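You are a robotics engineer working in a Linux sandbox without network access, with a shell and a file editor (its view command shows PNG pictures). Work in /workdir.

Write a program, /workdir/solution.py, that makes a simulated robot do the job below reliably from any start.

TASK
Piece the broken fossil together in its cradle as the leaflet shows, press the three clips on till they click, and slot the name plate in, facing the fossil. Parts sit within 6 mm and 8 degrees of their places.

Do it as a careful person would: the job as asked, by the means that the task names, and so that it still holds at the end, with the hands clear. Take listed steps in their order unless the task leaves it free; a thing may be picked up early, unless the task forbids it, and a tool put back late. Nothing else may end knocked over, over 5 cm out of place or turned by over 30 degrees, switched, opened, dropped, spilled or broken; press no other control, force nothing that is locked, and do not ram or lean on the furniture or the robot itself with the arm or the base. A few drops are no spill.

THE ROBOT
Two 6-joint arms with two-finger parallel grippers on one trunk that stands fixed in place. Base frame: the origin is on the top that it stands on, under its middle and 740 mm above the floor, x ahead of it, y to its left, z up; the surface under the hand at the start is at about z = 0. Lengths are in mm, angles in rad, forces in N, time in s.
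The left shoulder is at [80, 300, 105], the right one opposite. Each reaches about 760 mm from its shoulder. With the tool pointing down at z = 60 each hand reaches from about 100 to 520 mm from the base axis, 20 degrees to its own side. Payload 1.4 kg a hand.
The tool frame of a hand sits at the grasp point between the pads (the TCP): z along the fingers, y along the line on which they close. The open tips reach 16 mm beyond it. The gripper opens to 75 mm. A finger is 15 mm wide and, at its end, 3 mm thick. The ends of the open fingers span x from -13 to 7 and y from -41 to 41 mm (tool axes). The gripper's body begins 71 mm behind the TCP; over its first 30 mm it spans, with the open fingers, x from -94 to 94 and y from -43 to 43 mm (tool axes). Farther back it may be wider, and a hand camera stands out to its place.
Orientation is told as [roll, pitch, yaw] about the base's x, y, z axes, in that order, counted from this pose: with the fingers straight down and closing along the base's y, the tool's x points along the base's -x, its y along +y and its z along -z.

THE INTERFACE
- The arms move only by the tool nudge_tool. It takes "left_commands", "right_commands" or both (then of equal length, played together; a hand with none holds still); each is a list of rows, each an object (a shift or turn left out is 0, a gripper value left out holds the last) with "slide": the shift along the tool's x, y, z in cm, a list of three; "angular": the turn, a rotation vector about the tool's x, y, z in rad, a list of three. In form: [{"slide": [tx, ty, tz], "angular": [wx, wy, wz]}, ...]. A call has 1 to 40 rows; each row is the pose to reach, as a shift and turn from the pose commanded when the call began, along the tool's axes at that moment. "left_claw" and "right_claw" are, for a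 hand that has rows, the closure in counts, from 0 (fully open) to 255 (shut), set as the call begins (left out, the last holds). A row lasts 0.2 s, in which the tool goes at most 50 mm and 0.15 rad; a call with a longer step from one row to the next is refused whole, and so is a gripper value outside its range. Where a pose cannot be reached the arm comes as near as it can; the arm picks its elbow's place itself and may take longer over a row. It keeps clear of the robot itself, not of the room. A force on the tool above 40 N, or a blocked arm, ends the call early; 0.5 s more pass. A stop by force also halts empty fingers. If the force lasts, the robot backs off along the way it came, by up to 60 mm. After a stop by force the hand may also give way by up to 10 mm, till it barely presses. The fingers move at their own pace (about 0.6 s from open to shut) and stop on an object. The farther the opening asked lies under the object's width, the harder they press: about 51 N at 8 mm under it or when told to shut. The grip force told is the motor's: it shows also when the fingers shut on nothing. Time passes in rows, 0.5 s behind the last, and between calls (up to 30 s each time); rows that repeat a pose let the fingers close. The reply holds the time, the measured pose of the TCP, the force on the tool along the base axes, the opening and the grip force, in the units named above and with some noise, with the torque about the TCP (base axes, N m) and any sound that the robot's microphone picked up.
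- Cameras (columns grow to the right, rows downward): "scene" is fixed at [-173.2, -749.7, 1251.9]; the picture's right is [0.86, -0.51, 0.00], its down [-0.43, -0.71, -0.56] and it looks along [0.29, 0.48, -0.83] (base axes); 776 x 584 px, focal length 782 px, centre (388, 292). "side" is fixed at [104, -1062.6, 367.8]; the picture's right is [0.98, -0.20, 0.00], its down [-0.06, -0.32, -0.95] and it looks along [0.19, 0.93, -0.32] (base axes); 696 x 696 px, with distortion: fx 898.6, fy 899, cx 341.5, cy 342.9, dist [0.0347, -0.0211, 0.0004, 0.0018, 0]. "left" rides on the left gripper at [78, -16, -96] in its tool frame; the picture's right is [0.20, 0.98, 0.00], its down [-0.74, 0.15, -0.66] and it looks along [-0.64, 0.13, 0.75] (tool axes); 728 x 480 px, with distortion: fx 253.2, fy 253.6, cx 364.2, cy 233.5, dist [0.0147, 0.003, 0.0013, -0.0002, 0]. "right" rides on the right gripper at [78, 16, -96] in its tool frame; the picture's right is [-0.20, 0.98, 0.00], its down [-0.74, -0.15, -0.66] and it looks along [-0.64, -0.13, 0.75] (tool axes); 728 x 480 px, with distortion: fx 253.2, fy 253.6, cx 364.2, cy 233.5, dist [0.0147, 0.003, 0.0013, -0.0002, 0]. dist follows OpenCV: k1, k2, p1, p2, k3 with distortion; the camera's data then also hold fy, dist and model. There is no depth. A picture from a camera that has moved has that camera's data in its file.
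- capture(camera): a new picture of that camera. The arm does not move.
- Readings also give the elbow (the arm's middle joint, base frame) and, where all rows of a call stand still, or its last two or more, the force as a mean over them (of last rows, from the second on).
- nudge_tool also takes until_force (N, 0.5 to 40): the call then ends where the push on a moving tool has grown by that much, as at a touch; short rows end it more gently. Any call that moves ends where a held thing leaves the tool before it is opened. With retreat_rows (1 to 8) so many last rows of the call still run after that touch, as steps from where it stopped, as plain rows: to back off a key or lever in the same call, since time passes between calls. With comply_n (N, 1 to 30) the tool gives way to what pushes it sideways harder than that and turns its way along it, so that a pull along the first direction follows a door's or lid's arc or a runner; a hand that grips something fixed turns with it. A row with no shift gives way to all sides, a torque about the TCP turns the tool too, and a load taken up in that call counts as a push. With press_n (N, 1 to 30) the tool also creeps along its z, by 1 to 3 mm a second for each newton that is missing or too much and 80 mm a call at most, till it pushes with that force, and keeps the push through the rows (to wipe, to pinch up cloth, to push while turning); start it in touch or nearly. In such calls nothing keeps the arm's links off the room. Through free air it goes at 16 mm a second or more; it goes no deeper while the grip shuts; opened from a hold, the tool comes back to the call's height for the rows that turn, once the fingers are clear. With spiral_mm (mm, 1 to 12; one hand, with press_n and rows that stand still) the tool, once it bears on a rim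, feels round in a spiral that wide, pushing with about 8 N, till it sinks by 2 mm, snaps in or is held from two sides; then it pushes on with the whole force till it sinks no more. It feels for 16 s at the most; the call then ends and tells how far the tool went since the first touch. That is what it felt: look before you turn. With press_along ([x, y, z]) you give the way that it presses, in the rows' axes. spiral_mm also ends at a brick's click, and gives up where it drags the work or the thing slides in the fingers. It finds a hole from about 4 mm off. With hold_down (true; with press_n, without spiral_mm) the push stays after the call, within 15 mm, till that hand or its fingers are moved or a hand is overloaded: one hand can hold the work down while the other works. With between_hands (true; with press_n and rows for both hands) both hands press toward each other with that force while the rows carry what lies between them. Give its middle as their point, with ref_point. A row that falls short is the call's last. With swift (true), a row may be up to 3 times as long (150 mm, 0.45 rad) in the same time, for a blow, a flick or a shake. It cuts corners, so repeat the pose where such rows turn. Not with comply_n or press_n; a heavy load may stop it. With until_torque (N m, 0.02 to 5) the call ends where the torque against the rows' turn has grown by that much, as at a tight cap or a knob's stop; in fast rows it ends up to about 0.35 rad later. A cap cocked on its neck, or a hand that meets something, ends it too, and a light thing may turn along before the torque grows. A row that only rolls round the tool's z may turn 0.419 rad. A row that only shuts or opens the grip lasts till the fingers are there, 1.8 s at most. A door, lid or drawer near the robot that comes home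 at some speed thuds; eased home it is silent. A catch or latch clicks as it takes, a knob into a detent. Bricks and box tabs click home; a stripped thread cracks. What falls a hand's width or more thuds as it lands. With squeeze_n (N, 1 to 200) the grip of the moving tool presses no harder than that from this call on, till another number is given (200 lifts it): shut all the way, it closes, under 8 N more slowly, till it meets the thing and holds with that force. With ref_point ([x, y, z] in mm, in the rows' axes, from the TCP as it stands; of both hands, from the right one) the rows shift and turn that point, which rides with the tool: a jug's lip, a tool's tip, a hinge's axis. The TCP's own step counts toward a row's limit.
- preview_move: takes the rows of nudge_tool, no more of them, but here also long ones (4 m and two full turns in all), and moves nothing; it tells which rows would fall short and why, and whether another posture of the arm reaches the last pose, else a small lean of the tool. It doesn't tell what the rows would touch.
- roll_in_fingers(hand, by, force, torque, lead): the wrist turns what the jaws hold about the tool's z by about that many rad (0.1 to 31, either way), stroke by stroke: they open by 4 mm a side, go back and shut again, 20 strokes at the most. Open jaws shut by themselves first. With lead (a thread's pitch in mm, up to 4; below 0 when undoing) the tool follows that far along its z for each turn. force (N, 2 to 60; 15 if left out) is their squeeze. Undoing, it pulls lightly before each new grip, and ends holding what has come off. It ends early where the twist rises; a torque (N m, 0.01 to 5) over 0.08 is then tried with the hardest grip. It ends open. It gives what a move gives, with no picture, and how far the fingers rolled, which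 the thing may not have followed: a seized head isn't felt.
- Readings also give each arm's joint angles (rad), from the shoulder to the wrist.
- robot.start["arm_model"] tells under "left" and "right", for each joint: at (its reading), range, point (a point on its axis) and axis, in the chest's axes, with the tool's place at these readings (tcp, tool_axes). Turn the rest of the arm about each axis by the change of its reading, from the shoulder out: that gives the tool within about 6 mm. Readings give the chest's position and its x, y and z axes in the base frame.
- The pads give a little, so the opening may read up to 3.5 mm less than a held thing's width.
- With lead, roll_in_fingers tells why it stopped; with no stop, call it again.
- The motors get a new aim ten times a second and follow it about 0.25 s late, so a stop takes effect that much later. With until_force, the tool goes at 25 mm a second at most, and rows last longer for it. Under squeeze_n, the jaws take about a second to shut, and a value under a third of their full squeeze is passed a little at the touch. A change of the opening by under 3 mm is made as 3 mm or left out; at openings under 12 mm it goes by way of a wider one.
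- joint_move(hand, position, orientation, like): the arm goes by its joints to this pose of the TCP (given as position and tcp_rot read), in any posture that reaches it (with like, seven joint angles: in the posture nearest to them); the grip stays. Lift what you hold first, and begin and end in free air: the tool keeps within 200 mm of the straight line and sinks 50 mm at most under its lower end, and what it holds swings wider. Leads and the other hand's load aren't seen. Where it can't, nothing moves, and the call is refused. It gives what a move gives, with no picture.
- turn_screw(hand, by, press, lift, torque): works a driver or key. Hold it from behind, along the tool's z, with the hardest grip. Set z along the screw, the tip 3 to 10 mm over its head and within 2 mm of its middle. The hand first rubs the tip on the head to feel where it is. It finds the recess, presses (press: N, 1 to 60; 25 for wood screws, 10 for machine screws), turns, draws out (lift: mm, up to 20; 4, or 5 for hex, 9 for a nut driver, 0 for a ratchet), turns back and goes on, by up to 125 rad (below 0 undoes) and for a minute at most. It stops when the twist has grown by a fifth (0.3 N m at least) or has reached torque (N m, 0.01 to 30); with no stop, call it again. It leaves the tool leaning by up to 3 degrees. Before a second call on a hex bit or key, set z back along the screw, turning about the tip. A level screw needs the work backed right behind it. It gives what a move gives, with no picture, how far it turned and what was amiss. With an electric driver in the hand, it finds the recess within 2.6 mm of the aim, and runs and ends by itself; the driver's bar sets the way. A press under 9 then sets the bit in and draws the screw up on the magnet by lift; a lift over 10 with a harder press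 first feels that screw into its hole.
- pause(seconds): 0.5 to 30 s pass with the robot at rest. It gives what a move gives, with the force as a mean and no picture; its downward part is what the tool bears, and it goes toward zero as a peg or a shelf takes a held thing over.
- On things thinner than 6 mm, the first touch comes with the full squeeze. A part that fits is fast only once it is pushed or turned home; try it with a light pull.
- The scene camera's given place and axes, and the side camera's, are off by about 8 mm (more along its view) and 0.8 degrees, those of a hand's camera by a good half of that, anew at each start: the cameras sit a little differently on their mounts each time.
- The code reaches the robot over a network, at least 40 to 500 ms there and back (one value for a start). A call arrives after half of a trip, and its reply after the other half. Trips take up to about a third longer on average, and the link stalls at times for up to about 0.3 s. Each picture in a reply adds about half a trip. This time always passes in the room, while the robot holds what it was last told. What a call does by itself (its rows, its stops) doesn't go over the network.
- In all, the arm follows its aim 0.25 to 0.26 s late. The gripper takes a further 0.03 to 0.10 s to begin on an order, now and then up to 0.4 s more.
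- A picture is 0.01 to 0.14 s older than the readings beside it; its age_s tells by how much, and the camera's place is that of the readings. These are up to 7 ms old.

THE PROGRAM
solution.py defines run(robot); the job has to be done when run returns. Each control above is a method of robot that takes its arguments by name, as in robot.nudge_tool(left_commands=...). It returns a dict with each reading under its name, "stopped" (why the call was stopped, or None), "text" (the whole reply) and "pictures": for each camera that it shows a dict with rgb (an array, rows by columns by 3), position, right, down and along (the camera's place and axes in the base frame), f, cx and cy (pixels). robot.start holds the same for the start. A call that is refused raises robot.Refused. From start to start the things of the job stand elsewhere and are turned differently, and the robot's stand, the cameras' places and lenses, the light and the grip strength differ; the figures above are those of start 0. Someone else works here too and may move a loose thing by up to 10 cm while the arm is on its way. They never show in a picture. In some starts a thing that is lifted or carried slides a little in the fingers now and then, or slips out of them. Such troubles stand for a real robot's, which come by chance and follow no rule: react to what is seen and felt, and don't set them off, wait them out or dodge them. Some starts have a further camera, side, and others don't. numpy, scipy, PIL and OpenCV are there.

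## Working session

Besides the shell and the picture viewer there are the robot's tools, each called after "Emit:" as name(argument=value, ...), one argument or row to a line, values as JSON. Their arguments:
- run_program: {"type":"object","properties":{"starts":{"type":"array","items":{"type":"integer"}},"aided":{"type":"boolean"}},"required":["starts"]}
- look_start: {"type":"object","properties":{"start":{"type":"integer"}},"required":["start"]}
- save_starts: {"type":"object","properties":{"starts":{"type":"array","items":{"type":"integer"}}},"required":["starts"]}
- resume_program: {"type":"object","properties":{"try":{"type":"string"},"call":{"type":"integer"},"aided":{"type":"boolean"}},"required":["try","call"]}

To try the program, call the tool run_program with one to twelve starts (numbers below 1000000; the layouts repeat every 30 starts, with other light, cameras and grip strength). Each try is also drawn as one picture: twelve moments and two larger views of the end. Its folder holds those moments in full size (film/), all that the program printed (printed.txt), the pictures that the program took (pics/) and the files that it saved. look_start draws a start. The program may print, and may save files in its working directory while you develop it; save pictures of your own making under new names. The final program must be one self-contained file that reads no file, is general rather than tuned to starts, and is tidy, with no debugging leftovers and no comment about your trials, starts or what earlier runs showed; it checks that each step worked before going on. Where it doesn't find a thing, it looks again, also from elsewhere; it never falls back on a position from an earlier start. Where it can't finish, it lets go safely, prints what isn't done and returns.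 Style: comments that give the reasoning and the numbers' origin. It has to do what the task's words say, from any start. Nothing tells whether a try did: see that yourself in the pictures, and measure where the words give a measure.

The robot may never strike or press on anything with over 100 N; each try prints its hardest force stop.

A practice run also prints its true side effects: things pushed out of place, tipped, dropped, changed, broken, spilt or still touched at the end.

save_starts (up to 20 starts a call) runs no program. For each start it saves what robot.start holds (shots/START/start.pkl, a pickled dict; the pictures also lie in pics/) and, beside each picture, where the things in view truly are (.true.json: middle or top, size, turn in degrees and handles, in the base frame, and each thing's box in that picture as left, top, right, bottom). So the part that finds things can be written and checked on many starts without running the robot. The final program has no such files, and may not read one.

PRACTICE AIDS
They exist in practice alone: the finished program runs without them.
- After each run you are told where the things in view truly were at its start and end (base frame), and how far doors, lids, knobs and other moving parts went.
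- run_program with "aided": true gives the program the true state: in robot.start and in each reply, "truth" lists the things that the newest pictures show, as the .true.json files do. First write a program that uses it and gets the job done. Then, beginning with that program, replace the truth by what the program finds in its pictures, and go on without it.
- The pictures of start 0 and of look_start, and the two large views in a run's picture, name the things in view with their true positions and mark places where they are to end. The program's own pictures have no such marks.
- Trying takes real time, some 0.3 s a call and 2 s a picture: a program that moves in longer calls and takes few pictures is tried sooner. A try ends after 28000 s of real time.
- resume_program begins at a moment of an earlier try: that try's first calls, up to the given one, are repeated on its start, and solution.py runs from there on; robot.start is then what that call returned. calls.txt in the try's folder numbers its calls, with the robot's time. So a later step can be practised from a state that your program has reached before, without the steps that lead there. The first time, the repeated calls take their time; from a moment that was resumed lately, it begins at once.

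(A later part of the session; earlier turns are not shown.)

```bash
cd /workdir && wc -l src/*.py dev/*.py && cat src/a_*.py src/b_*.py
```

```text
   162 src/a_geometry.py
   207 src/b_shapes.py
   172 src/c_vision.py
   157 src/d_state.py
   394 src/e_scene.py
   269 src/f_planning.py
   104 src/g_motion.py
   374 src/h_job.py
    18 dev/am0.py
     9 dev/am1.py
    78 dev/base.py
     6 dev/build.py
    16 dev/cam0.py
    13 dev/cr0.py
    14 dev/data0.py
     6 dev/ed.py
    87 dev/edge0.py
   128 dev/edge1.py
    35 dev/ex1.py
    30 dev/ex2.py
    26 dev/ex3.py
     8 dev/ex4.py
     6 dev/ex5.py
    26 dev/load.py
    12 dev/plot.py
    30 dev/rec.py
    56 dev/replay.py
    56 dev/trace.py
    81 dev/x1.py
    48 dev/x2.py
  2628 total
"""Mounts the broken fossil in its cradle: nine pieces, three clips and the name plate.

The trough, the studs and the slot leave about 1 mm of play, while the arms' readings are off by
several degrees. So the hand cameras do the measuring: models of the things are fitted to the edges
in their pictures, and one Kalman filter keeps the things' poses together with each arm's errors.
A small planner chooses arm and grip. Where one grip cannot bring a part home, the part is set down
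and taken anew, or passed to the other hand.

Lengths are in mm and angles in rad. Poses are 4x4 matrices; a small change of a pose is a 6-vector
(turn, shift) in that pose's own axes.
"""
import collections
import functools
import itertools
import math

import cv2
import numpy as np
from scipy.linalg import block_diag
from scipy.optimize import linear_sum_assignment

# ------------------------------------------------------------------------------------- geometry

DOWN = np.diag([-1.0, 1.0, -1.0])  # the tool's axes at roll = pitch = yaw = 0
UP = np.array([0.0, 0.0, 1.0])


def rx(a):
    c, s = math.cos(a), math.sin(a)
    return np.array([[1, 0, 0], [0, c, -s], [0, s, c]])


def ry(a):
    c, s = math.cos(a), math.sin(a)
    return np.array([[c, 0, s], [0, 1, 0], [-s, 0, c]])


def rz(a):
    c, s = math.cos(a), math.sin(a)
    return np.array([[c, -s, 0], [s, c, 0], [0, 0, 1]])


def pose(R=None, t=(0, 0, 0)):
    T = np.eye(4)
    if R is not None:
        T[:3, :3] = R
    T[:3, 3] = t
    return T


def shift(x, y, z):
    return pose(None, (x, y, z))


def inv(T):
    return pose(T[:3, :3].T, -T[:3, :3].T @ T[:3, 3])


def apply(T, points):
    return np.asarray(points, float) @ T[:3, :3].T + T[:3, 3]


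def turn(v):
    return cv2.Rodrigues(np.array(v, float))[0]


def turn_vector(R):
    return cv2.Rodrigues(np.ascontiguousarray(R))[0].ravel()


def delta(x):
    return pose(turn(x[:3]), x[3:6])


def change(A, B):
    """The 6-vector x for which A @ delta(x) = B."""
    D = inv(A) @ B
    return np.concatenate([turn_vector(D[:3, :3]), D[:3, 3]])


def adjoint(T):
    """Carries a small change from the axes of T into those of its parent."""
    x, y, z = T[:3, 3]
    A = np.zeros((6, 6))
    A[:3, :3] = A[3:, 3:] = T[:3, :3]
    A[3:, :3] = np.array([[0, -z, y], [z, 0, -x], [-y, x, 0]]) @ T[:3, :3]
    return A


def unit(v):
    return v / (np.linalg.norm(v, axis=-1, keepdims=True) + 1e-12)


def spread(turns, shifts):
    """A pose's covariance from its standard deviations (one number or three of each kind)."""
    return np.diag(np.concatenate([np.ones(3) * turns, np.ones(3) * shifts]) ** 2)


# ----------------------------------------------------------------------------------- kinematics

# Link sizes and joint ranges are those of robot.start["arm_model"], with the joints counted so that
# all are 0 with the upper arm upright, the forearm level and the fingers down. The elbow's range is
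# cut short of its full stretch.
SIDES = {"left": 1, "right": -1}
UPPER_ARM, FOREARM, WRIST = 264.0, np.array([245.0, 0.0, 60.0]), 74.0
WRIST_TO_TCP = np.array([44.0, 0.0, 166.3])
LOWEST = np.array([-2.58, -1.535, -0.95, -3.106, -1.535, -2.059])
HIGHEST = np.array([2.58, 2.059, 1.483, -0.035, 1.535, 2.059])


def spare_travel(a):
    return np.minimum(a - LOWEST, HIGHEST - a).min()


def arm_foot(side):
    return np.array([60.0, 300.0 * side, 105.0])


def linkage(side, a):
    """The tool's pose, and a point on each joint's axis and that axis, at the joint angles a."""
    foot, R = arm_foot(side), rz(a[0])
    across = R[:, 1]
    shoulder = foot + 20 * R[:, 0]
    elbow = shoulder + UPPER_ARM * (R @ ry(a[1]))[:, 2]
    wrist = elbow + R @ ry(a[1] + a[2]) @ FOREARM
    R = R @ ry(a[1] + a[2] + a[3])
    knuckle = wrist - WRIST * R[:, 2]
    S = R @ rx(a[4]) @ rz(a[5]) @ DOWN
    return (pose(S, knuckle + S @ WRIST_TO_TCP), np.array([foot, shoulder, elbow, wrist, knuckle, knuckle]),
            np.array([UP, across, across, across, R[:, 0], -S[:, 2]]))


def jacobian(T, points, axes):
    """How the tool's pose changes with each joint."""
    return np.hstack([axes @ T[:3, :3], np.cross(axes, T[:3, 3] - points) @ T[:3, :3]]).T


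def joint_angles(side, T):
    """The joint angles for a tool pose, elbow up, whatever their ranges. Too far a pose stretches the elbow."""
    w = T[:3, 3] - T[:3, :3] @ WRIST_TO_TCP - arm_foot(side)
    base = math.atan2(w[1], w[0])
    M = rz(-base) @ T[:3, :3] @ DOWN
    pitch = math.atan2(M[0, 2], M[2, 2])
    x, z = math.hypot(w[0], w[1]) - 20 + WRIST * math.sin(pitch), w[2] + WRIST * math.cos(pitch)
    d = math.hypot(x, z)
    c = (UPPER_ARM ** 2 + d * d - FOREARM @ FOREARM) / (2 * UPPER_ARM * d)
    shoulder = math.atan2(x, z) - math.acos(max(-1, min(1, c)))
    fore = (math.atan2(UPPER_ARM * math.cos(shoulder) - z, x - UPPER_ARM * math.sin(shoulder))
            + math.atan2(FOREARM[2], FOREARM[0]))
    return np.array([base, shoulder, fore - shoulder, pitch - fore, math.asin(max(-1, min(1, -M[1, 2]))),
                     math.atan2(M[1, 0], M[1, 1])])


# Rough masses (kg) of upper arm, forearm, wrist, knuckle and hand, and which of them each joint bears.
BORNE = np.array([1.4, 1.0, 0.45, 0.35, 0.8]) * np.triu(np.ones((6, 5)), -1)


def weight_torques(T, points, axes):
    """The torque (N m) that the arm's own weight puts on each joint."""
    centres = np.vstack([(points[1:4] + points[2:5]) / 2, points[4], apply(T, [-35, 0, -105])])
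    lever = BORNE @ centres - BORNE.sum(1)[:, None] * points
    return 9.81e-3 * (lever[:, 0] * axes[:, 1] - lever[:, 1] * axes[:, 0])


# --------------------------------------------------------------------------------------- shapes

# Colours as the hand cameras see them in plain light; only their ratios are used.
TABLE, LINEN, RIM, WOOD = (140, 138, 128), (190, 168, 125), (175, 125, 80), (165, 110, 65)
FELT, BRASS, STEEL = (125, 45, 48), (200, 150, 45), (48, 44, 42)
STONE, GREY, WHITE = (40, 37, 34), (78, 76, 80), (195, 190, 182)


def solid(bottom, top, colour, shade=0.55, smooth=False, faces=None):
    """A convex solid between two polygons. Faces 0 and 1 are these, and the sides follow. Upright
    faces are darker by `shade`; the sides of a smooth solid show as edges only in its outline."""
    n = len(bottom)
    corners = np.array(list(bottom) + list(top), float)
    rings = [list(range(n)), list(range(n, 2 * n))] + [[i, (i + 1) % n, n + (i + 1) % n, n + i] for i in range(n)]
    middles = np.array([corners[r].mean(0) for r in rings])
    normals = unit(np.array([np.cross(corners[r] - m, np.roll(corners[r], -1, 0) - m).sum(0)
                             for r, m in zip(rings, middles)]))
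    normals *= np.sign((normals * (middles - corners.mean(0))).sum(1))[:, None]
    colours = np.outer(shade + (1 - shade) * np.clip(normals[:, 2], 0, 1), colour)
    for face, own in (faces or {}).items():
        colours[face] = own
    edges = []  # two corners, two faces, smooth or not
    for i in range(n):
        j = (i + 1) % n
        edges += [(i, j, 0, 2 + i, 0), (n + i, n + j, 1, 2 + i, 0), (i, n + i, 2 + i, 2 + (i - 1) % n, smooth)]
    return corners, normals, (normals * middles).sum(1), colours, np.array(edges, int)


def slab(outline, z0, z1, colour, **looks):
    return solid([(x, y, z0) for x, y in outline], [(x, y, z1) for x, y in outline], colour, **looks)


def box(x0, x1, y0, y1, z0, z1, colour, **looks):
    return slab([(x0, y0), (x1, y0), (x1, y1), (x0, y1)], z0, z1, colour, **looks)


def rod(x, y, radius, z0, z1, colour, sides=12, **looks):
    a = np.arange(sides) * 2 * np.pi / sides
    return slab(np.c_[x + radius * np.cos(a), y + radius * np.sin(a)], z0, z1, colour, smooth=True, **looks)


def frame(x, y, inner, outer, z0, z1, colour):
    """Four walls round (x, y), from the inner half sizes to the outer ones."""
    walls = []
    for s in (1, -1):
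        walls.append(box(x - inner[0], x + inner[0], y + s * inner[1], y + s * outer[1], z0, z1, colour))
        walls.append(box(x + s * inner[0], x + s * outer[0], y - outer[1], y + outer[1], z0, z1, colour))
    return walls


class Shape:
    """A union of convex solids, with points every `step` mm along its edges."""

    def __init__(self, solids, step):
        self.hulls = [s[0] for s in solids]
        self.corners, self.normals, self.levels, self.colours = (np.concatenate([s[k] for s in solids])
                                                                 for k in range(4))
        counts = [len(s[1]) for s in solids]
        self.first = np.cumsum([0] + counts[:-1])
        self.owner = np.repeat(np.arange(len(solids)), counts)
        firsts = np.cumsum([0] + [len(h) for h in self.hulls])
        edges = np.concatenate([s[4] + [c, c, f, f, 0] for s, c, f in zip(solids, firsts, self.first)])
        start = self.corners[edges[:, 0]]
        along = self.corners[edges[:, 1]] - start
        parts = np.maximum(1, (np.linalg.norm(along, axis=1) / step).astype(int))
        e = np.repeat(np.arange(len(edges)), parts)
        self.points = start[e] + along[e] * np.concatenate([(np.arange(n) + 0.5) / n for n in parts])[:, None]
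        self.steps = (along / parts[:, None])[e]
        self.faces, self.smooth = edges[e, 2:4], edges[e, 4] > 0
        self.skin = np.vstack([self.corners, self.points[::max(1, round(3 / step))]])
        self.low, self.high = self.corners.min(0), self.corners.max(0)
        self.centre, self.radius = (self.low + self.high) / 2, np.linalg.norm(self.high - self.low) / 2

    def cast(self, eye, rays):
        """Where rays from the eye first meet the shape (in ray lengths, inf if not), and on which face."""
        depth, face = np.full(len(rays), np.inf), np.zeros(len(rays), int)
        with np.errstate(divide="ignore", invalid="ignore"):
            a, b = (self.low - eye) / rays, (self.high - eye) / rays
            near = np.minimum(a, b).max(1) <= np.maximum(a, b).min(1)
            if near.any():
                slope = (rays[near] @ self.normals.T).astype(np.float32)
                t = (self.levels - self.normals @ eye).astype(np.float32) / slope
                enter = np.where(slope < 0, t, np.float32(0))
                first = np.maximum.reduceat(enter, self.first, 1)
                last = np.minimum.reduceat(np.where(slope >= 0, t, np.float32(1e6)), self.first, 1)
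                first = np.where((first < last) & (first > 0), first, np.inf)
                depth[near] = first.min(1)
                face[near] = np.where(self.owner == first.argmin(1)[:, None], enter, -1).argmax(1)
        return depth, face

    def distance(self, points, limit):
        """How near the points come to the shape (below 0 if inside), told up to `limit`."""
        points = points[((points > self.low - limit) & (points < self.high + limit)).all(1)]
        if not len(points):
            return limit
        return min(limit, np.maximum.reduceat(points @ self.normals.T - self.levels, self.first, 1).min())


def clearance(a, Ta, b, Tb, limit):
    """The gap between two placed shapes, told up to `limit`."""
    D = inv(Tb) @ Ta
    if np.linalg.norm(apply(D, a.centre) - b.centre) > a.radius + b.radius + limit:
        return limit
    return min(b.distance(apply(D, a.skin), limit), a.distance(apply(inv(D), b.skin), limit))


# All sizes below were measured on the things themselves with the hand cameras.
# The cradle's frame: origin on the table under its middle, x toward the wide end, y toward the slot.
DECK, TROUGH_Y, TROUGH_END, TROUGH_DEPTH = 26.0, -8.0, 140.5, 5.0
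STUDS_X, STUD_Y, STUD_HEIGHT = (93.0, 0.0, -93.0), 38.0, 6.0
SLOT_Y, SLOT_DEPTH = 55.0, 9.0
BOARD_HALF, BOARD_FLOOR = (109.8, 129.8), 9.0
STAND_AT = (50.0, 95.0, BOARD_FLOOR)  # the plate's stand on its board
TAPER = 13 / 280


def half_width(x):
    """The fossil's half width at x along the trough."""
    return 17.76 + TAPER * x


# The pieces, from the narrow end: where each one's middle belongs, its length along the centre line,
# and the slopes dx/dy of the ten cuts.
PIECE_X = (-123.7, -93.5, -62.6, -32.0, -1.3, 30.6, 62.3, 93.5, 123.8)
PIECE_LENGTH = (32.1, 27.4, 33.6, 26.6, 34.0, 28.9, 33.7, 27.9, 31.9)
CUTS = (0.0, 0.411, -0.300, 0.120, 0.420, -0.200, 0.246, -0.319, 0.095, 0.0)
# Across the top, in half widths: the black bevel begins, the white border begins, the centre lines.
BEVEL, BORDER, CENTRE_LINES = 0.851, 0.758, (0.134, 0.048)
# Where the white arcs cross the centre line.
SEPTA = (-139.7, -131, -121.7, -112.5, -102.7, -93, -82.7, -71.7, -60.7, -50, -38.7, -26, -13, -0.7, 13.5, 27.7,
         42, 56.7, 72, 88.7, 105.2, 122, 139.7)


def piece_shape(k):
    """Origin under the middle, x toward the wide end. The sides are upright for the first 14 mm."""
    half = [(1, 0), (1, 14)] + [(f, 20.85 - 2.02 * f * f) for f in (BEVEL, BORDER, *CENTRE_LINES)]
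    ends = []
    for x, slope in ((-PIECE_LENGTH[k] / 2, CUTS[k]), (PIECE_LENGTH[k] / 2, CUTS[k + 1])):
        section = [(f * half_width(PIECE_X[k] + x) / (1 - f * TAPER * slope), z)
                   for f, z in half + [(-f, z) for f, z in half[::-1]]]
        ends.append([(x + y * slope, y, z) for y, z in section])
    return Shape([solid(*ends, STONE, shade=1, faces=dict(zip(range(4, 11), itertools.cycle((WHITE, GREY)))))], 1.5)


def cradle_shape():
    def level(x, y, z):
        return [(-x, -y, z), (x, -y, z), (x, y, z), (-x, y, z)]

    end, y, top = TROUGH_END, TROUGH_Y, DECK + 4.9
    narrow, wide, rim = 12.34, 24.92, 4.6  # the trough's inner half widths, and its rim's width
    felt = [(0.6 - end, y - narrow + 1), (end - 0.6, y - wide + 1), (end - 0.6, y + wide - 1),
            (0.6 - end, y + narrow - 1)]
    solids = [box(-157, 157, -65.2, 65.2, 0, DECK - 0.8, WOOD, shade=0.8),
              solid(level(157, 65.2, DECK - 0.8), level(156.2, 64.4, DECK), WOOD, shade=0.8),
              slab(felt, DECK, DECK + 0.3, FELT),
              box(-end - 7.5, -end, y - narrow - rim, y + narrow + rim, DECK, top, WOOD),
              box(end, end + 7.5, y - wide - rim, y + wide + rim, DECK, top, WOOD)]
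    for s in (1, -1):
        solids.append(slab([(-end, y + s * narrow), (end, y + s * wide), (end, y + s * (wide + rim)),
                            (-end, y + s * (narrow + rim))], DECK, top, WOOD))
        solids += [rod(x, y + s * STUD_Y, 2.4, DECK, DECK + STUD_HEIGHT, (130, 80, 20), sides=8, shade=0.9,
                       faces={1: (220, 180, 80)}) for x in STUDS_X]
    return Shape(solids + frame(0, SLOT_Y, (35.7, 3.2), (40.5, 7.1), DECK, DECK + SLOT_DEPTH, WOOD), 3.5)


@functools.lru_cache(None)
def hand_shape(opening, side):
    """Fingers, their base plates, the rails, the motor, the camera and the wrist, in the tool's frame."""
    def section(s, z, x0, x1, y0, y1):
        return [(x, s * (opening / 2 + y), z) for x, y in ((x1, y0), (x1, y1), (x0, y1), (x0, y0))]

    solids = []
    for s in (1, -1):
        cuts = [section(s, 16, -6, 6.5, 0, 3), section(s, -12, -30, 6.5, 0.6, 7.6), section(s, -52, -62, 6.5, 3, 25)]
        solids += [solid(a, b, STEEL) for a, b in zip(cuts, cuts[1:])]
        solids.append(solid(section(s, -52, -92, 6.5, 3, 27), section(s, -68, -92, 6.5, 3, 27), STEEL))
    y = -16 * side
    return Shape(solids + [box(-94, 6, -43, 43, -101, -68, STEEL), box(-80, -8, -36, 36, -200, -101, STEEL),
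                           box(-8, 80, y - 10, y + 10, -130, -116, STEEL),
                           solid([(94, y - 21, -83), (94, y + 21, -83), (63, y + 21, -111), (63, y - 21, -111)],
                                 [(109, y - 21, -101), (109, y + 21, -101), (78, y + 21, -129), (78, y - 21, -129)],
                                 STEEL)], 7)


def finger_shape(opening):
    """The fingers as their own camera sees them."""
    solids = []
    for s in (1, -1):
        cuts = [[(x, s * (opening / 2 + y), z) for x, y in ((x1, y0), (x1, y1), (x0, y1), (x0, y0))]
                for z, x0, x1, y0, y1 in ((14.8, -5.4, 6.4, -0.1, 2.7), (-12.3, -29.7, 6.4, 0.7, 7.6),
                                          (-46.3, -55, 5.7, 2.9, 22.6))]
        solids += [solid(a, b, STEEL, shade=1) for a, b in zip(cuts, cuts[1:])]
    return Shape(solids, 1.5)


CRADLE = cradle_shape()
PIECES = [piece_shape(k) for k in range(9)]
BOARD = Shape([box(-BOARD_HALF[0], BOARD_HALF[0], -BOARD_HALF[1], BOARD_HALF[1], 0, BOARD_FLOOR, RIM, faces={1: LINEN})]
              + frame(0, 0, np.subtract(BOARD_HALF, 5), BOARD_HALF, BOARD_FLOOR, 11.9, RIM), 5)
STAND = Shape(frame(0, 0, (35.9, 2.7), (40.4, 7), 0, 8.7, (120, 80, 50)), 2)
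# The clip's origin lies between the ends of its legs, with y along the bar.
CLIP = Shape([box(-5.05, 5.05, -43, 43, 23.8, 31.8, BRASS, shade=0.7)]
             + [rod(0, y, 5.2, 0, 23.8, BRASS, shade=0.7) for y in (STUD_Y, -STUD_Y)], 1.5)
# The plate's origin lies under its middle, with x along it; the print faces -y.
PLATE = Shape([box(-34.7, 34.7, -1.9, 1.9, 0, 45.8, (55, 52, 50), faces={2: (200, 195, 180)})], 1.5)
```

```bash
cd /workdir && cat src/c_*.py src/d_*.py
```

```text
# --------------------------------------------------------------------------------------- vision

GAMMA = 1.3  # blur moves an edge toward its dark side, unless the brightness is raised to about this power


def camera_pose(picture):
    u, _, v = np.linalg.svd(np.c_[picture["right"], picture["down"], picture["along"]])
    return pose(u @ v, picture["position"])


class View:
    """A hand camera's picture, with both arms' readings at that moment."""

    def __init__(self, arm, picture, readings):
        self.arm, self.rgb, self.readings = arm, np.asarray(picture["rgb"]), readings
        self.image = cv2.GaussianBlur(self.rgb.astype(np.float32), (0, 0), 0.6)
        self.focal = np.array([picture["f"], picture.get("fy", picture["f"])], float)
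        self.middle = np.array([picture["cx"], picture["cy"]], float)
        self.distortion = np.array(picture.get("dist", np.zeros(5)), float)
        # The picture's lowest third shows little but the gripper's body.
        self.size = np.array([self.rgb.shape[1], 0.66 * self.rgb.shape[0]])

    def pixels(self, points):
        """Projects points given in the camera's frame. Those behind it land outside the picture."""
        p = np.clip(points[..., :2] / np.maximum(points[..., 2:], 1e-3), -2, 2)
        x, y = p[..., 0], p[..., 1]
        k1, k2, p1, p2, k3 = self.distortion
        r = x * x + y * y
        g = 1 + r * (k1 + r * (k2 + r * k3))
        bent = np.stack([x * g + 2 * p1 * x * y + p2 * (r + 2 * x * x), y * g + p1 * (r + 2 * y * y) + 2 * p2 * x * y], -1)
        return bent * self.focal + self.middle

    def inside(self, uv, margin=3):
        return ((uv > margin) & (uv < self.size - 1 - margin)).all(-1)

    def paint(self, shapes, grow):
        """The pixels that the placed shapes cover, widened by `grow` pixels."""
        mask = np.zeros(self.rgb.shape[:2], np.uint8)
        for shape, T in shapes:
            for hull in shape.hulls:
                corners = apply(T, hull)
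                if corners[:, 2].min() > 15:
                    cv2.fillConvexPoly(mask, cv2.convexHull(self.pixels(corners).round().astype(np.int32)), 1)
        return cv2.dilate(mask, np.ones((2 * grow + 1, 2 * grow + 1), np.uint8)) > 0

    def flatten(self, picture, T, xs, ys):
        """Resamples a picture on a grid in the plane z = 0 of the pose T (camera's frame); 0 where unseen."""
        x, y = np.meshgrid(xs, ys)
        uv = self.pixels(apply(T, np.dstack([x, y, 0 * x]))).astype(np.float32)
        uv[~self.inside(uv, 0)] = -9
        return cv2.remap(picture, uv[..., 0], uv[..., 1], cv2.INTER_LINEAR)


class Outline:
    """Those edge points of a placed shape that should show in a view, with the change of colour
    to be expected across each. `others` may hide them or lie behind them."""

    def __init__(self, view, shape, T, others):
        self.view = view
        eye = inv(T)[:3, 3]
        front = (shape.normals @ eye > shape.levels)[shape.faces]
        rim = front[:, 0] != front[:, 1]
        points = apply(T, shape.points)
        uv = view.pixels(points)
        i = np.flatnonzero(np.where(shape.smooth, rim, front.any(1)) & (points[:, 2] > 25) & (points[:, 2] < 480)
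                           & view.inside(uv))
        points, uv, steps = points[i], uv[i], shape.steps[i] @ T[:3, :3].T
        along = view.pixels(points + 0.05 * steps) - uv
        aside = unit(np.cross(points, steps)) * points[:, 2:] * (0.6 / view.focal[0])
        normal = unit(along)[:, ::-1] * [-1, 1]
        normal *= np.sign(((view.pixels(points + aside) - uv) * normal).sum(1))[:, None]
        # Rays 0.6 pixels to either side of each point tell what the edge parts. Two more, three times as
        # far out, stand for the lens's blur, which leaves little of a thin line.
        rays = np.vstack([points + k * aside for k in (1, -1, 3.3, -3.3)])
        depth, face = shape.cast(eye, rays @ T[:3, :3])
        colour = np.where(np.isfinite(depth)[:, None], shape.colours[face], TABLE)
        faces = np.tile(shape.faces[i], (4, 1))
        own = np.isfinite(depth) & ((face[:, None] == faces).any(1)
                                    | np.tile(rim[i], 4) & (shape.owner[face] == shape.owner[faces[:, 0]]))
        for other, To in others:
            nearer, face = other.cast(inv(To)[:3, 3], rays @ To[:3, :3])
            hit = nearer < depth
            depth[hit], colour[hit], own[hit] = nearer[hit], other.colours[face[hit]], False
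        own, depth = own.reshape(4, -1)[:2], depth.reshape(4, -1)[:2]
        a, b = colour.reshape(2, 2, -1, 3).mean(0) ** GAMMA
        contrast = (a - b) / (a + b)
        strong = np.linalg.norm(contrast, axis=1)
        keep = own.any(0) & (own | (depth > 0.985)).all(0) & (strong > 0.15)
        self.uv, self.normal, self.contrast = uv[keep], normal[keep], contrast[keep]
        # A point counts by the pixels that it stands for, and less where its edge is faint.
        self.weight = (np.minimum(20 * np.linalg.norm(along, axis=1), 5) * np.clip(strong / 0.5, 0.5, 1))[keep]
        self.length = self.weight.sum()
        # Edges that run across most others count more: they alone hold a long thing along its length.
        common = (self.normal.T * self.weight) @ self.normal / (self.length + 1) + 0.1 * np.eye(2)
        self.weight = self.weight * (self.normal @ np.linalg.inv(common) * self.normal).sum(1)
        # How far each point moves along its normal as the pose changes.
        slope = np.stack([((view.pixels(points[keep] + 0.01 * T[:3, k]) - self.uv) * self.normal).sum(1) * 100
                          for k in range(3)], 1)
        self.slope = np.hstack([np.cross(shape.points[i][keep], slope), slope])
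        # Light and blur also move edges by some 0.4 pixels: outward, unevenly so, and toward their dark side.
        outward = own[1, keep] * 1.0 - own[0, keep]
        place = (self.uv - view.pixels(apply(T, shape.centre))) * T[2, 3] / (view.focal[0] * shape.radius)
        self.bias = 0.4 * np.c_[outward, outward[:, None] * place, np.sign(self.contrast.sum(1))]

    def edges(self, reach, most):
        """The `most` best matching edges within `reach` pixels of each point: offsets, and strengths of 0 to 1."""
        s = np.arange(-reach - 1.5, reach + 1.51, 0.5)
        profile = 0
        for aside in (-1.2, 0, 1.2):
            at = (self.uv + aside * self.normal[:, ::-1] * [-1, 1])[:, None] + s[:, None] * self.normal[:, None]
            at = at.astype(np.float32)
            profile = profile + cv2.remap(self.view.image, at[..., 0], at[..., 1], cv2.INTER_LINEAR,
                                          borderMode=cv2.BORDER_REPLICATE) / 3
        profile = (profile + 10) ** GAMMA
        level = profile.mean(1, keepdims=True) if reach < 3 else cv2.blur(profile, (11, 1))[:, 2:-1]
        step = (profile[:, 3:] - profile[:, :-3]) / level
        # Hue counts three times as much as brightness, which shadows change too.
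        mix = self.contrast + 8 * (self.contrast - self.contrast.mean(1, keepdims=True))
        match = np.einsum("nsc,nc->ns", step, mix) / (mix * self.contrast).sum(1)[:, None]
        a, b, c = match[:, :-2], match[:, 1:-1], match[:, 2:]
        peak = np.where((b >= a) & (b > c), b, 0)
        best = np.argsort(-peak, 1)[:, :most]
        a, b, c, peak = (np.take_along_axis(v, best, 1) for v in (a, b, c, peak))
        offset = s[best + 1] + 0.75 + np.clip(0.25 * (a - c) / np.minimum(a - 2 * b + c, -1e-9), -0.5, 0.5)
        return offset, np.clip((peak - 0.08) / 0.35, 0, 1)


class Fit:
    """Fits a shape to a view's edges, from the expected pose T (camera's frame) with covariance S.

    Many starts drawn from S slide to their nearest edges at once, in ever tighter passes, so that a
    wrong edge nearby does not trap the fit. Gives the pose T, the information H about it, the length of
    outline in view (pixels) and the quality: the share of that length which lies on a matching edge."""

    def __init__(self, view, shape, T, S, others):
        self.T, self.H, self.length, self.quality = T, np.zeros((6, 6)), 0.0, 0.0
        scatter = np.linalg.cholesky(S)
        draws = np.random.default_rng(0).standard_normal((96, 6))
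        draws[0] = 0
        for final in (False, False, False, True):
            outline = Outline(view, shape, self.T, others)
            self.length = outline.length
            if outline.length < 50:
                return
            doubt = 3 * np.percentile(np.linalg.norm(outline.slope @ scatter, axis=1), 80)
            final = final or doubt < 2.5
            reach = 2.5 if final else min(max(doubt, 4), 32)
            offset, strength = outline.edges(reach, 2 if final else 3 if reach < 12 else 5)
            some = slice(None, None, 1 if final else 1 + len(offset) // 200)
            J = np.hstack([outline.slope, outline.bias]) if final else outline.slope[some]
            offset, strength, weight, n = offset[some], strength[some], outline.weight[some], J.shape[1]
            # Neighbouring pixels share their errors: 8 count as one reading, and there are 80 at the most.
            weight = weight * min(outline.length / 8, 80) / weight.sum()
            products = (J[:, :, None] * J[:, None, :]).reshape(-1, n * n)
            prior, so_far = block_diag(np.linalg.inv(S), np.eye(n - 6)), np.pad(change(T, self.T), (0, n - 6))
            x = np.zeros((1, n)) if final else draws[:24 if reach < 12 else 96] @ scatter.T
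            for width in np.geomspace(reach / 2.5, max(0.8, reach / 10), 7):
                near = strength * np.exp(-0.5 * ((offset - (x @ J.T)[..., None]) / width) ** 2)
                held = near.max(2) * weight
                goal = offset[np.arange(len(J)), near.argmax(2)]
                H = (held @ products).reshape(-1, n, n) / (0.6 * width) ** 2
                pull = (held * goal) @ J / (0.6 * width) ** 2 - prior @ so_far
                x = np.linalg.solve(H + prior, pull[..., None])[..., 0]
            best = np.argmax(3 * held.sum(1) - 0.5 * ((x + so_far) @ prior * (x + so_far)).sum(1))
            self.T, H = self.T @ delta(x[best]), H[best]
            if final:
                self.H = H[:6, :6] - H[:6, 6:] @ np.linalg.solve((H + prior)[6:, 6:], H[6:, :6])
                self.quality = held.sum() / weight.sum()
                return
            scatter = scatter * min(0.25, 8 / doubt)


# ---------------------------------------------------------------------------- what is known

class Filter:
    """One Kalman filter over the errors of both arms and the poses of all things."""

    def __init__(self):
        self.P, self.members = np.zeros((0, 0)), []

    def add(self, member, deviations):
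        n = len(self.P)
        self.P = np.pad(self.P, (0, len(deviations)))
        self.P[n:, n:] = np.diag(np.square(deviations))
        self.members.append(member)
        return slice(n, len(self.P))

    def reset(self, slot, S):
        self.P[slot, :] = self.P[:, slot] = 0
        self.P[slot, slot] = S

    def correct(self, x):
        for member in self.members:
            member.correct(x[member.slot])


class Arm:
    """An arm's readings, and the errors that part them from the truth: six each for the joints' zeros,
    their sag (rad per N m), the foot's pose, a rest that changes with the posture, and the camera's mount."""

    # The means are the sag that this kind of arm shows under its own weight; the deviations
    # add up to the few millimetres and 2 to 6 degrees that the arms are specified with.
    MEAN = np.r_[0, 0, 0.024, 0, 0, 0, 0, 0.001, -0.002, 0.011, 0.016, 0.017, 0, -0.018, np.zeros(16)]
    DEVIATION = np.r_[0.045, 0.015, 0.018, 0.055, 0.045, 0.045, 1e-4, 0.002, 0.003, 0.006, 0.01, 0.02,
                      0.007, 0.007, 0.02, 3, 3, 3, [0.003] * 3, [0.8] * 3, [0.005] * 3, 2.6, 2.6, 5]

    def __init__(self, name, start, kalman):
        self.name, self.side, self.kalman = name, SIDES[name], kalman
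        self.errors, self.slot = self.MEAN.copy(), kalman.add(self, self.DEVIATION)
        tool, self.opening = self.reading(start)
        self.mount = inv(tool) @ camera_pose(start["pictures"][name])
        self.joints = self.command = joint_angles(self.side, tool)

    def reading(self, reply):
        roll, pitch, yaw = reply[self.name + "_tcp_rot"]
        return pose(rz(yaw) @ ry(pitch) @ rx(roll) @ DOWN, reply[self.name + "_position"]), reply[self.name + "_width"]

    def take(self, tool, opening):
        """What is known of a posture's own error fades over about a radian of joint travel, and a little
        with any move or touch."""
        joints = joint_angles(self.side, tool)
        travel = np.linalg.norm(joints - self.joints)
        kept = math.exp(-2 * travel ** 2 - travel / 3 - min(3 * travel, 0.03))
        rest, P = slice(self.slot.start + 18, self.slot.start + 24), self.kalman.P
        self.errors[18:24] *= kept
        P[rest, :] *= kept
        P[:, rest] *= kept
        P[rest, rest] += (1 - kept ** 2) * np.diag(self.DEVIATION[18:24] ** 2)
        self.joints, self.opening = joints, opening

    def correct(self, x):
        self.errors += x

    def placed(self):
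        """The tool's true pose, and how it changes with the filter's state."""
        e, torques = self.errors, weight_torques(*linkage(self.side, self.joints))
        T, points, axes = linkage(self.side, self.joints + e[:6] + e[6:12] * torques)
        by_joint = jacobian(T, points, axes)
        T = delta(e[12:18]) @ T @ delta(e[18:24])
        J = np.zeros((6, len(self.kalman.P)))
        J[:, self.slot] = np.hstack([by_joint, by_joint * torques, adjoint(inv(T)), np.eye(6), np.zeros((6, 6))])
        return T, J

    def where(self):
        return self.tool_at(self.joints)

    def on_tool(self):
        """The camera's pose in the tool's frame."""
        return self.mount @ delta(self.errors[24:])

    def camera(self):
        T, J = self.placed()
        J = adjoint(inv(self.on_tool())) @ J
        J[:, self.slot.stop - 6:self.slot.stop] += np.eye(6)
        return T @ self.on_tool(), J

    def solve(self, T, margin):
        """The joint readings at which the tool truly has the pose T; None unless `margin` within their ranges."""
        e = self.errors
        true = joint_angles(self.side, inv(delta(e[12:18])) @ T @ inv(delta(e[18:24])))
        a = true - e[:6]
        if spare_travel(a) < margin - 0.06:
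            return None
        for _ in range(2):
            a = true - e[:6] - e[6:12] * weight_torques(*linkage(self.side, a))
        return a if spare_travel(a) >= margin else None

    def tool_at(self, a):
        """The tool's true pose at the joint readings a."""
        e = self.errors
        true = a + e[:6] + e[6:12] * weight_torques(*linkage(self.side, a))
        return delta(e[12:18]) @ linkage(self.side, true)[0] @ delta(e[18:24])


class Thing:
    """Its pose T is None while it is not found, and counts from its parent: an arm that holds it,
    a thing that it sits in, or None for the table."""

    def __init__(self, kalman, name, kind, shape):
        self.kalman, self.name, self.kind, self.shape = kalman, name, kind, shape
        self.slot = kalman.add(self, np.ones(6))
        self.T = self.parent = self.grip = self.last_seen = None
        self.done = False

    def put(self, T, S, parent=None):
        self.T, self.parent = T, parent
        self.kalman.reset(self.slot, S)

    def lose(self):
        if self.T is not None and self.shape is not None:
            self.last_seen = self.middle()
        self.put(None, np.eye(6))
        self.done = False

    def loosen(self, S):
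        self.kalman.P[self.slot, self.slot] += S

    def correct(self, x):
        if self.T is not None and x.any():
            self.T = self.T @ delta(x)

    def placed(self):
        if self.parent is None:
            T, J = self.T, np.zeros((6, len(self.kalman.P)))
        else:
            T, J = self.parent.placed()
            T, J = T @ self.T, adjoint(inv(self.T)) @ J
        J[:, self.slot] += np.eye(6)
        return T, J

    def where(self):
        return self.T if self.parent is None else self.parent.where() @ self.T

    def middle(self):
        return apply(self.where(), self.shape.centre)

    def hand_to(self, parent):
        """Lets it ride with another parent from now on, keeping what is known of its pose."""
        T, J = self.placed()
        if parent is not None:
            base, by_parent = parent.placed()
            T = inv(base) @ T
            J = J - adjoint(inv(T)) @ by_parent
        P = self.kalman.P
        P[self.slot, :] = J @ P
        P[:, self.slot] = P @ J.T
        self.T, self.parent = T, parent
```

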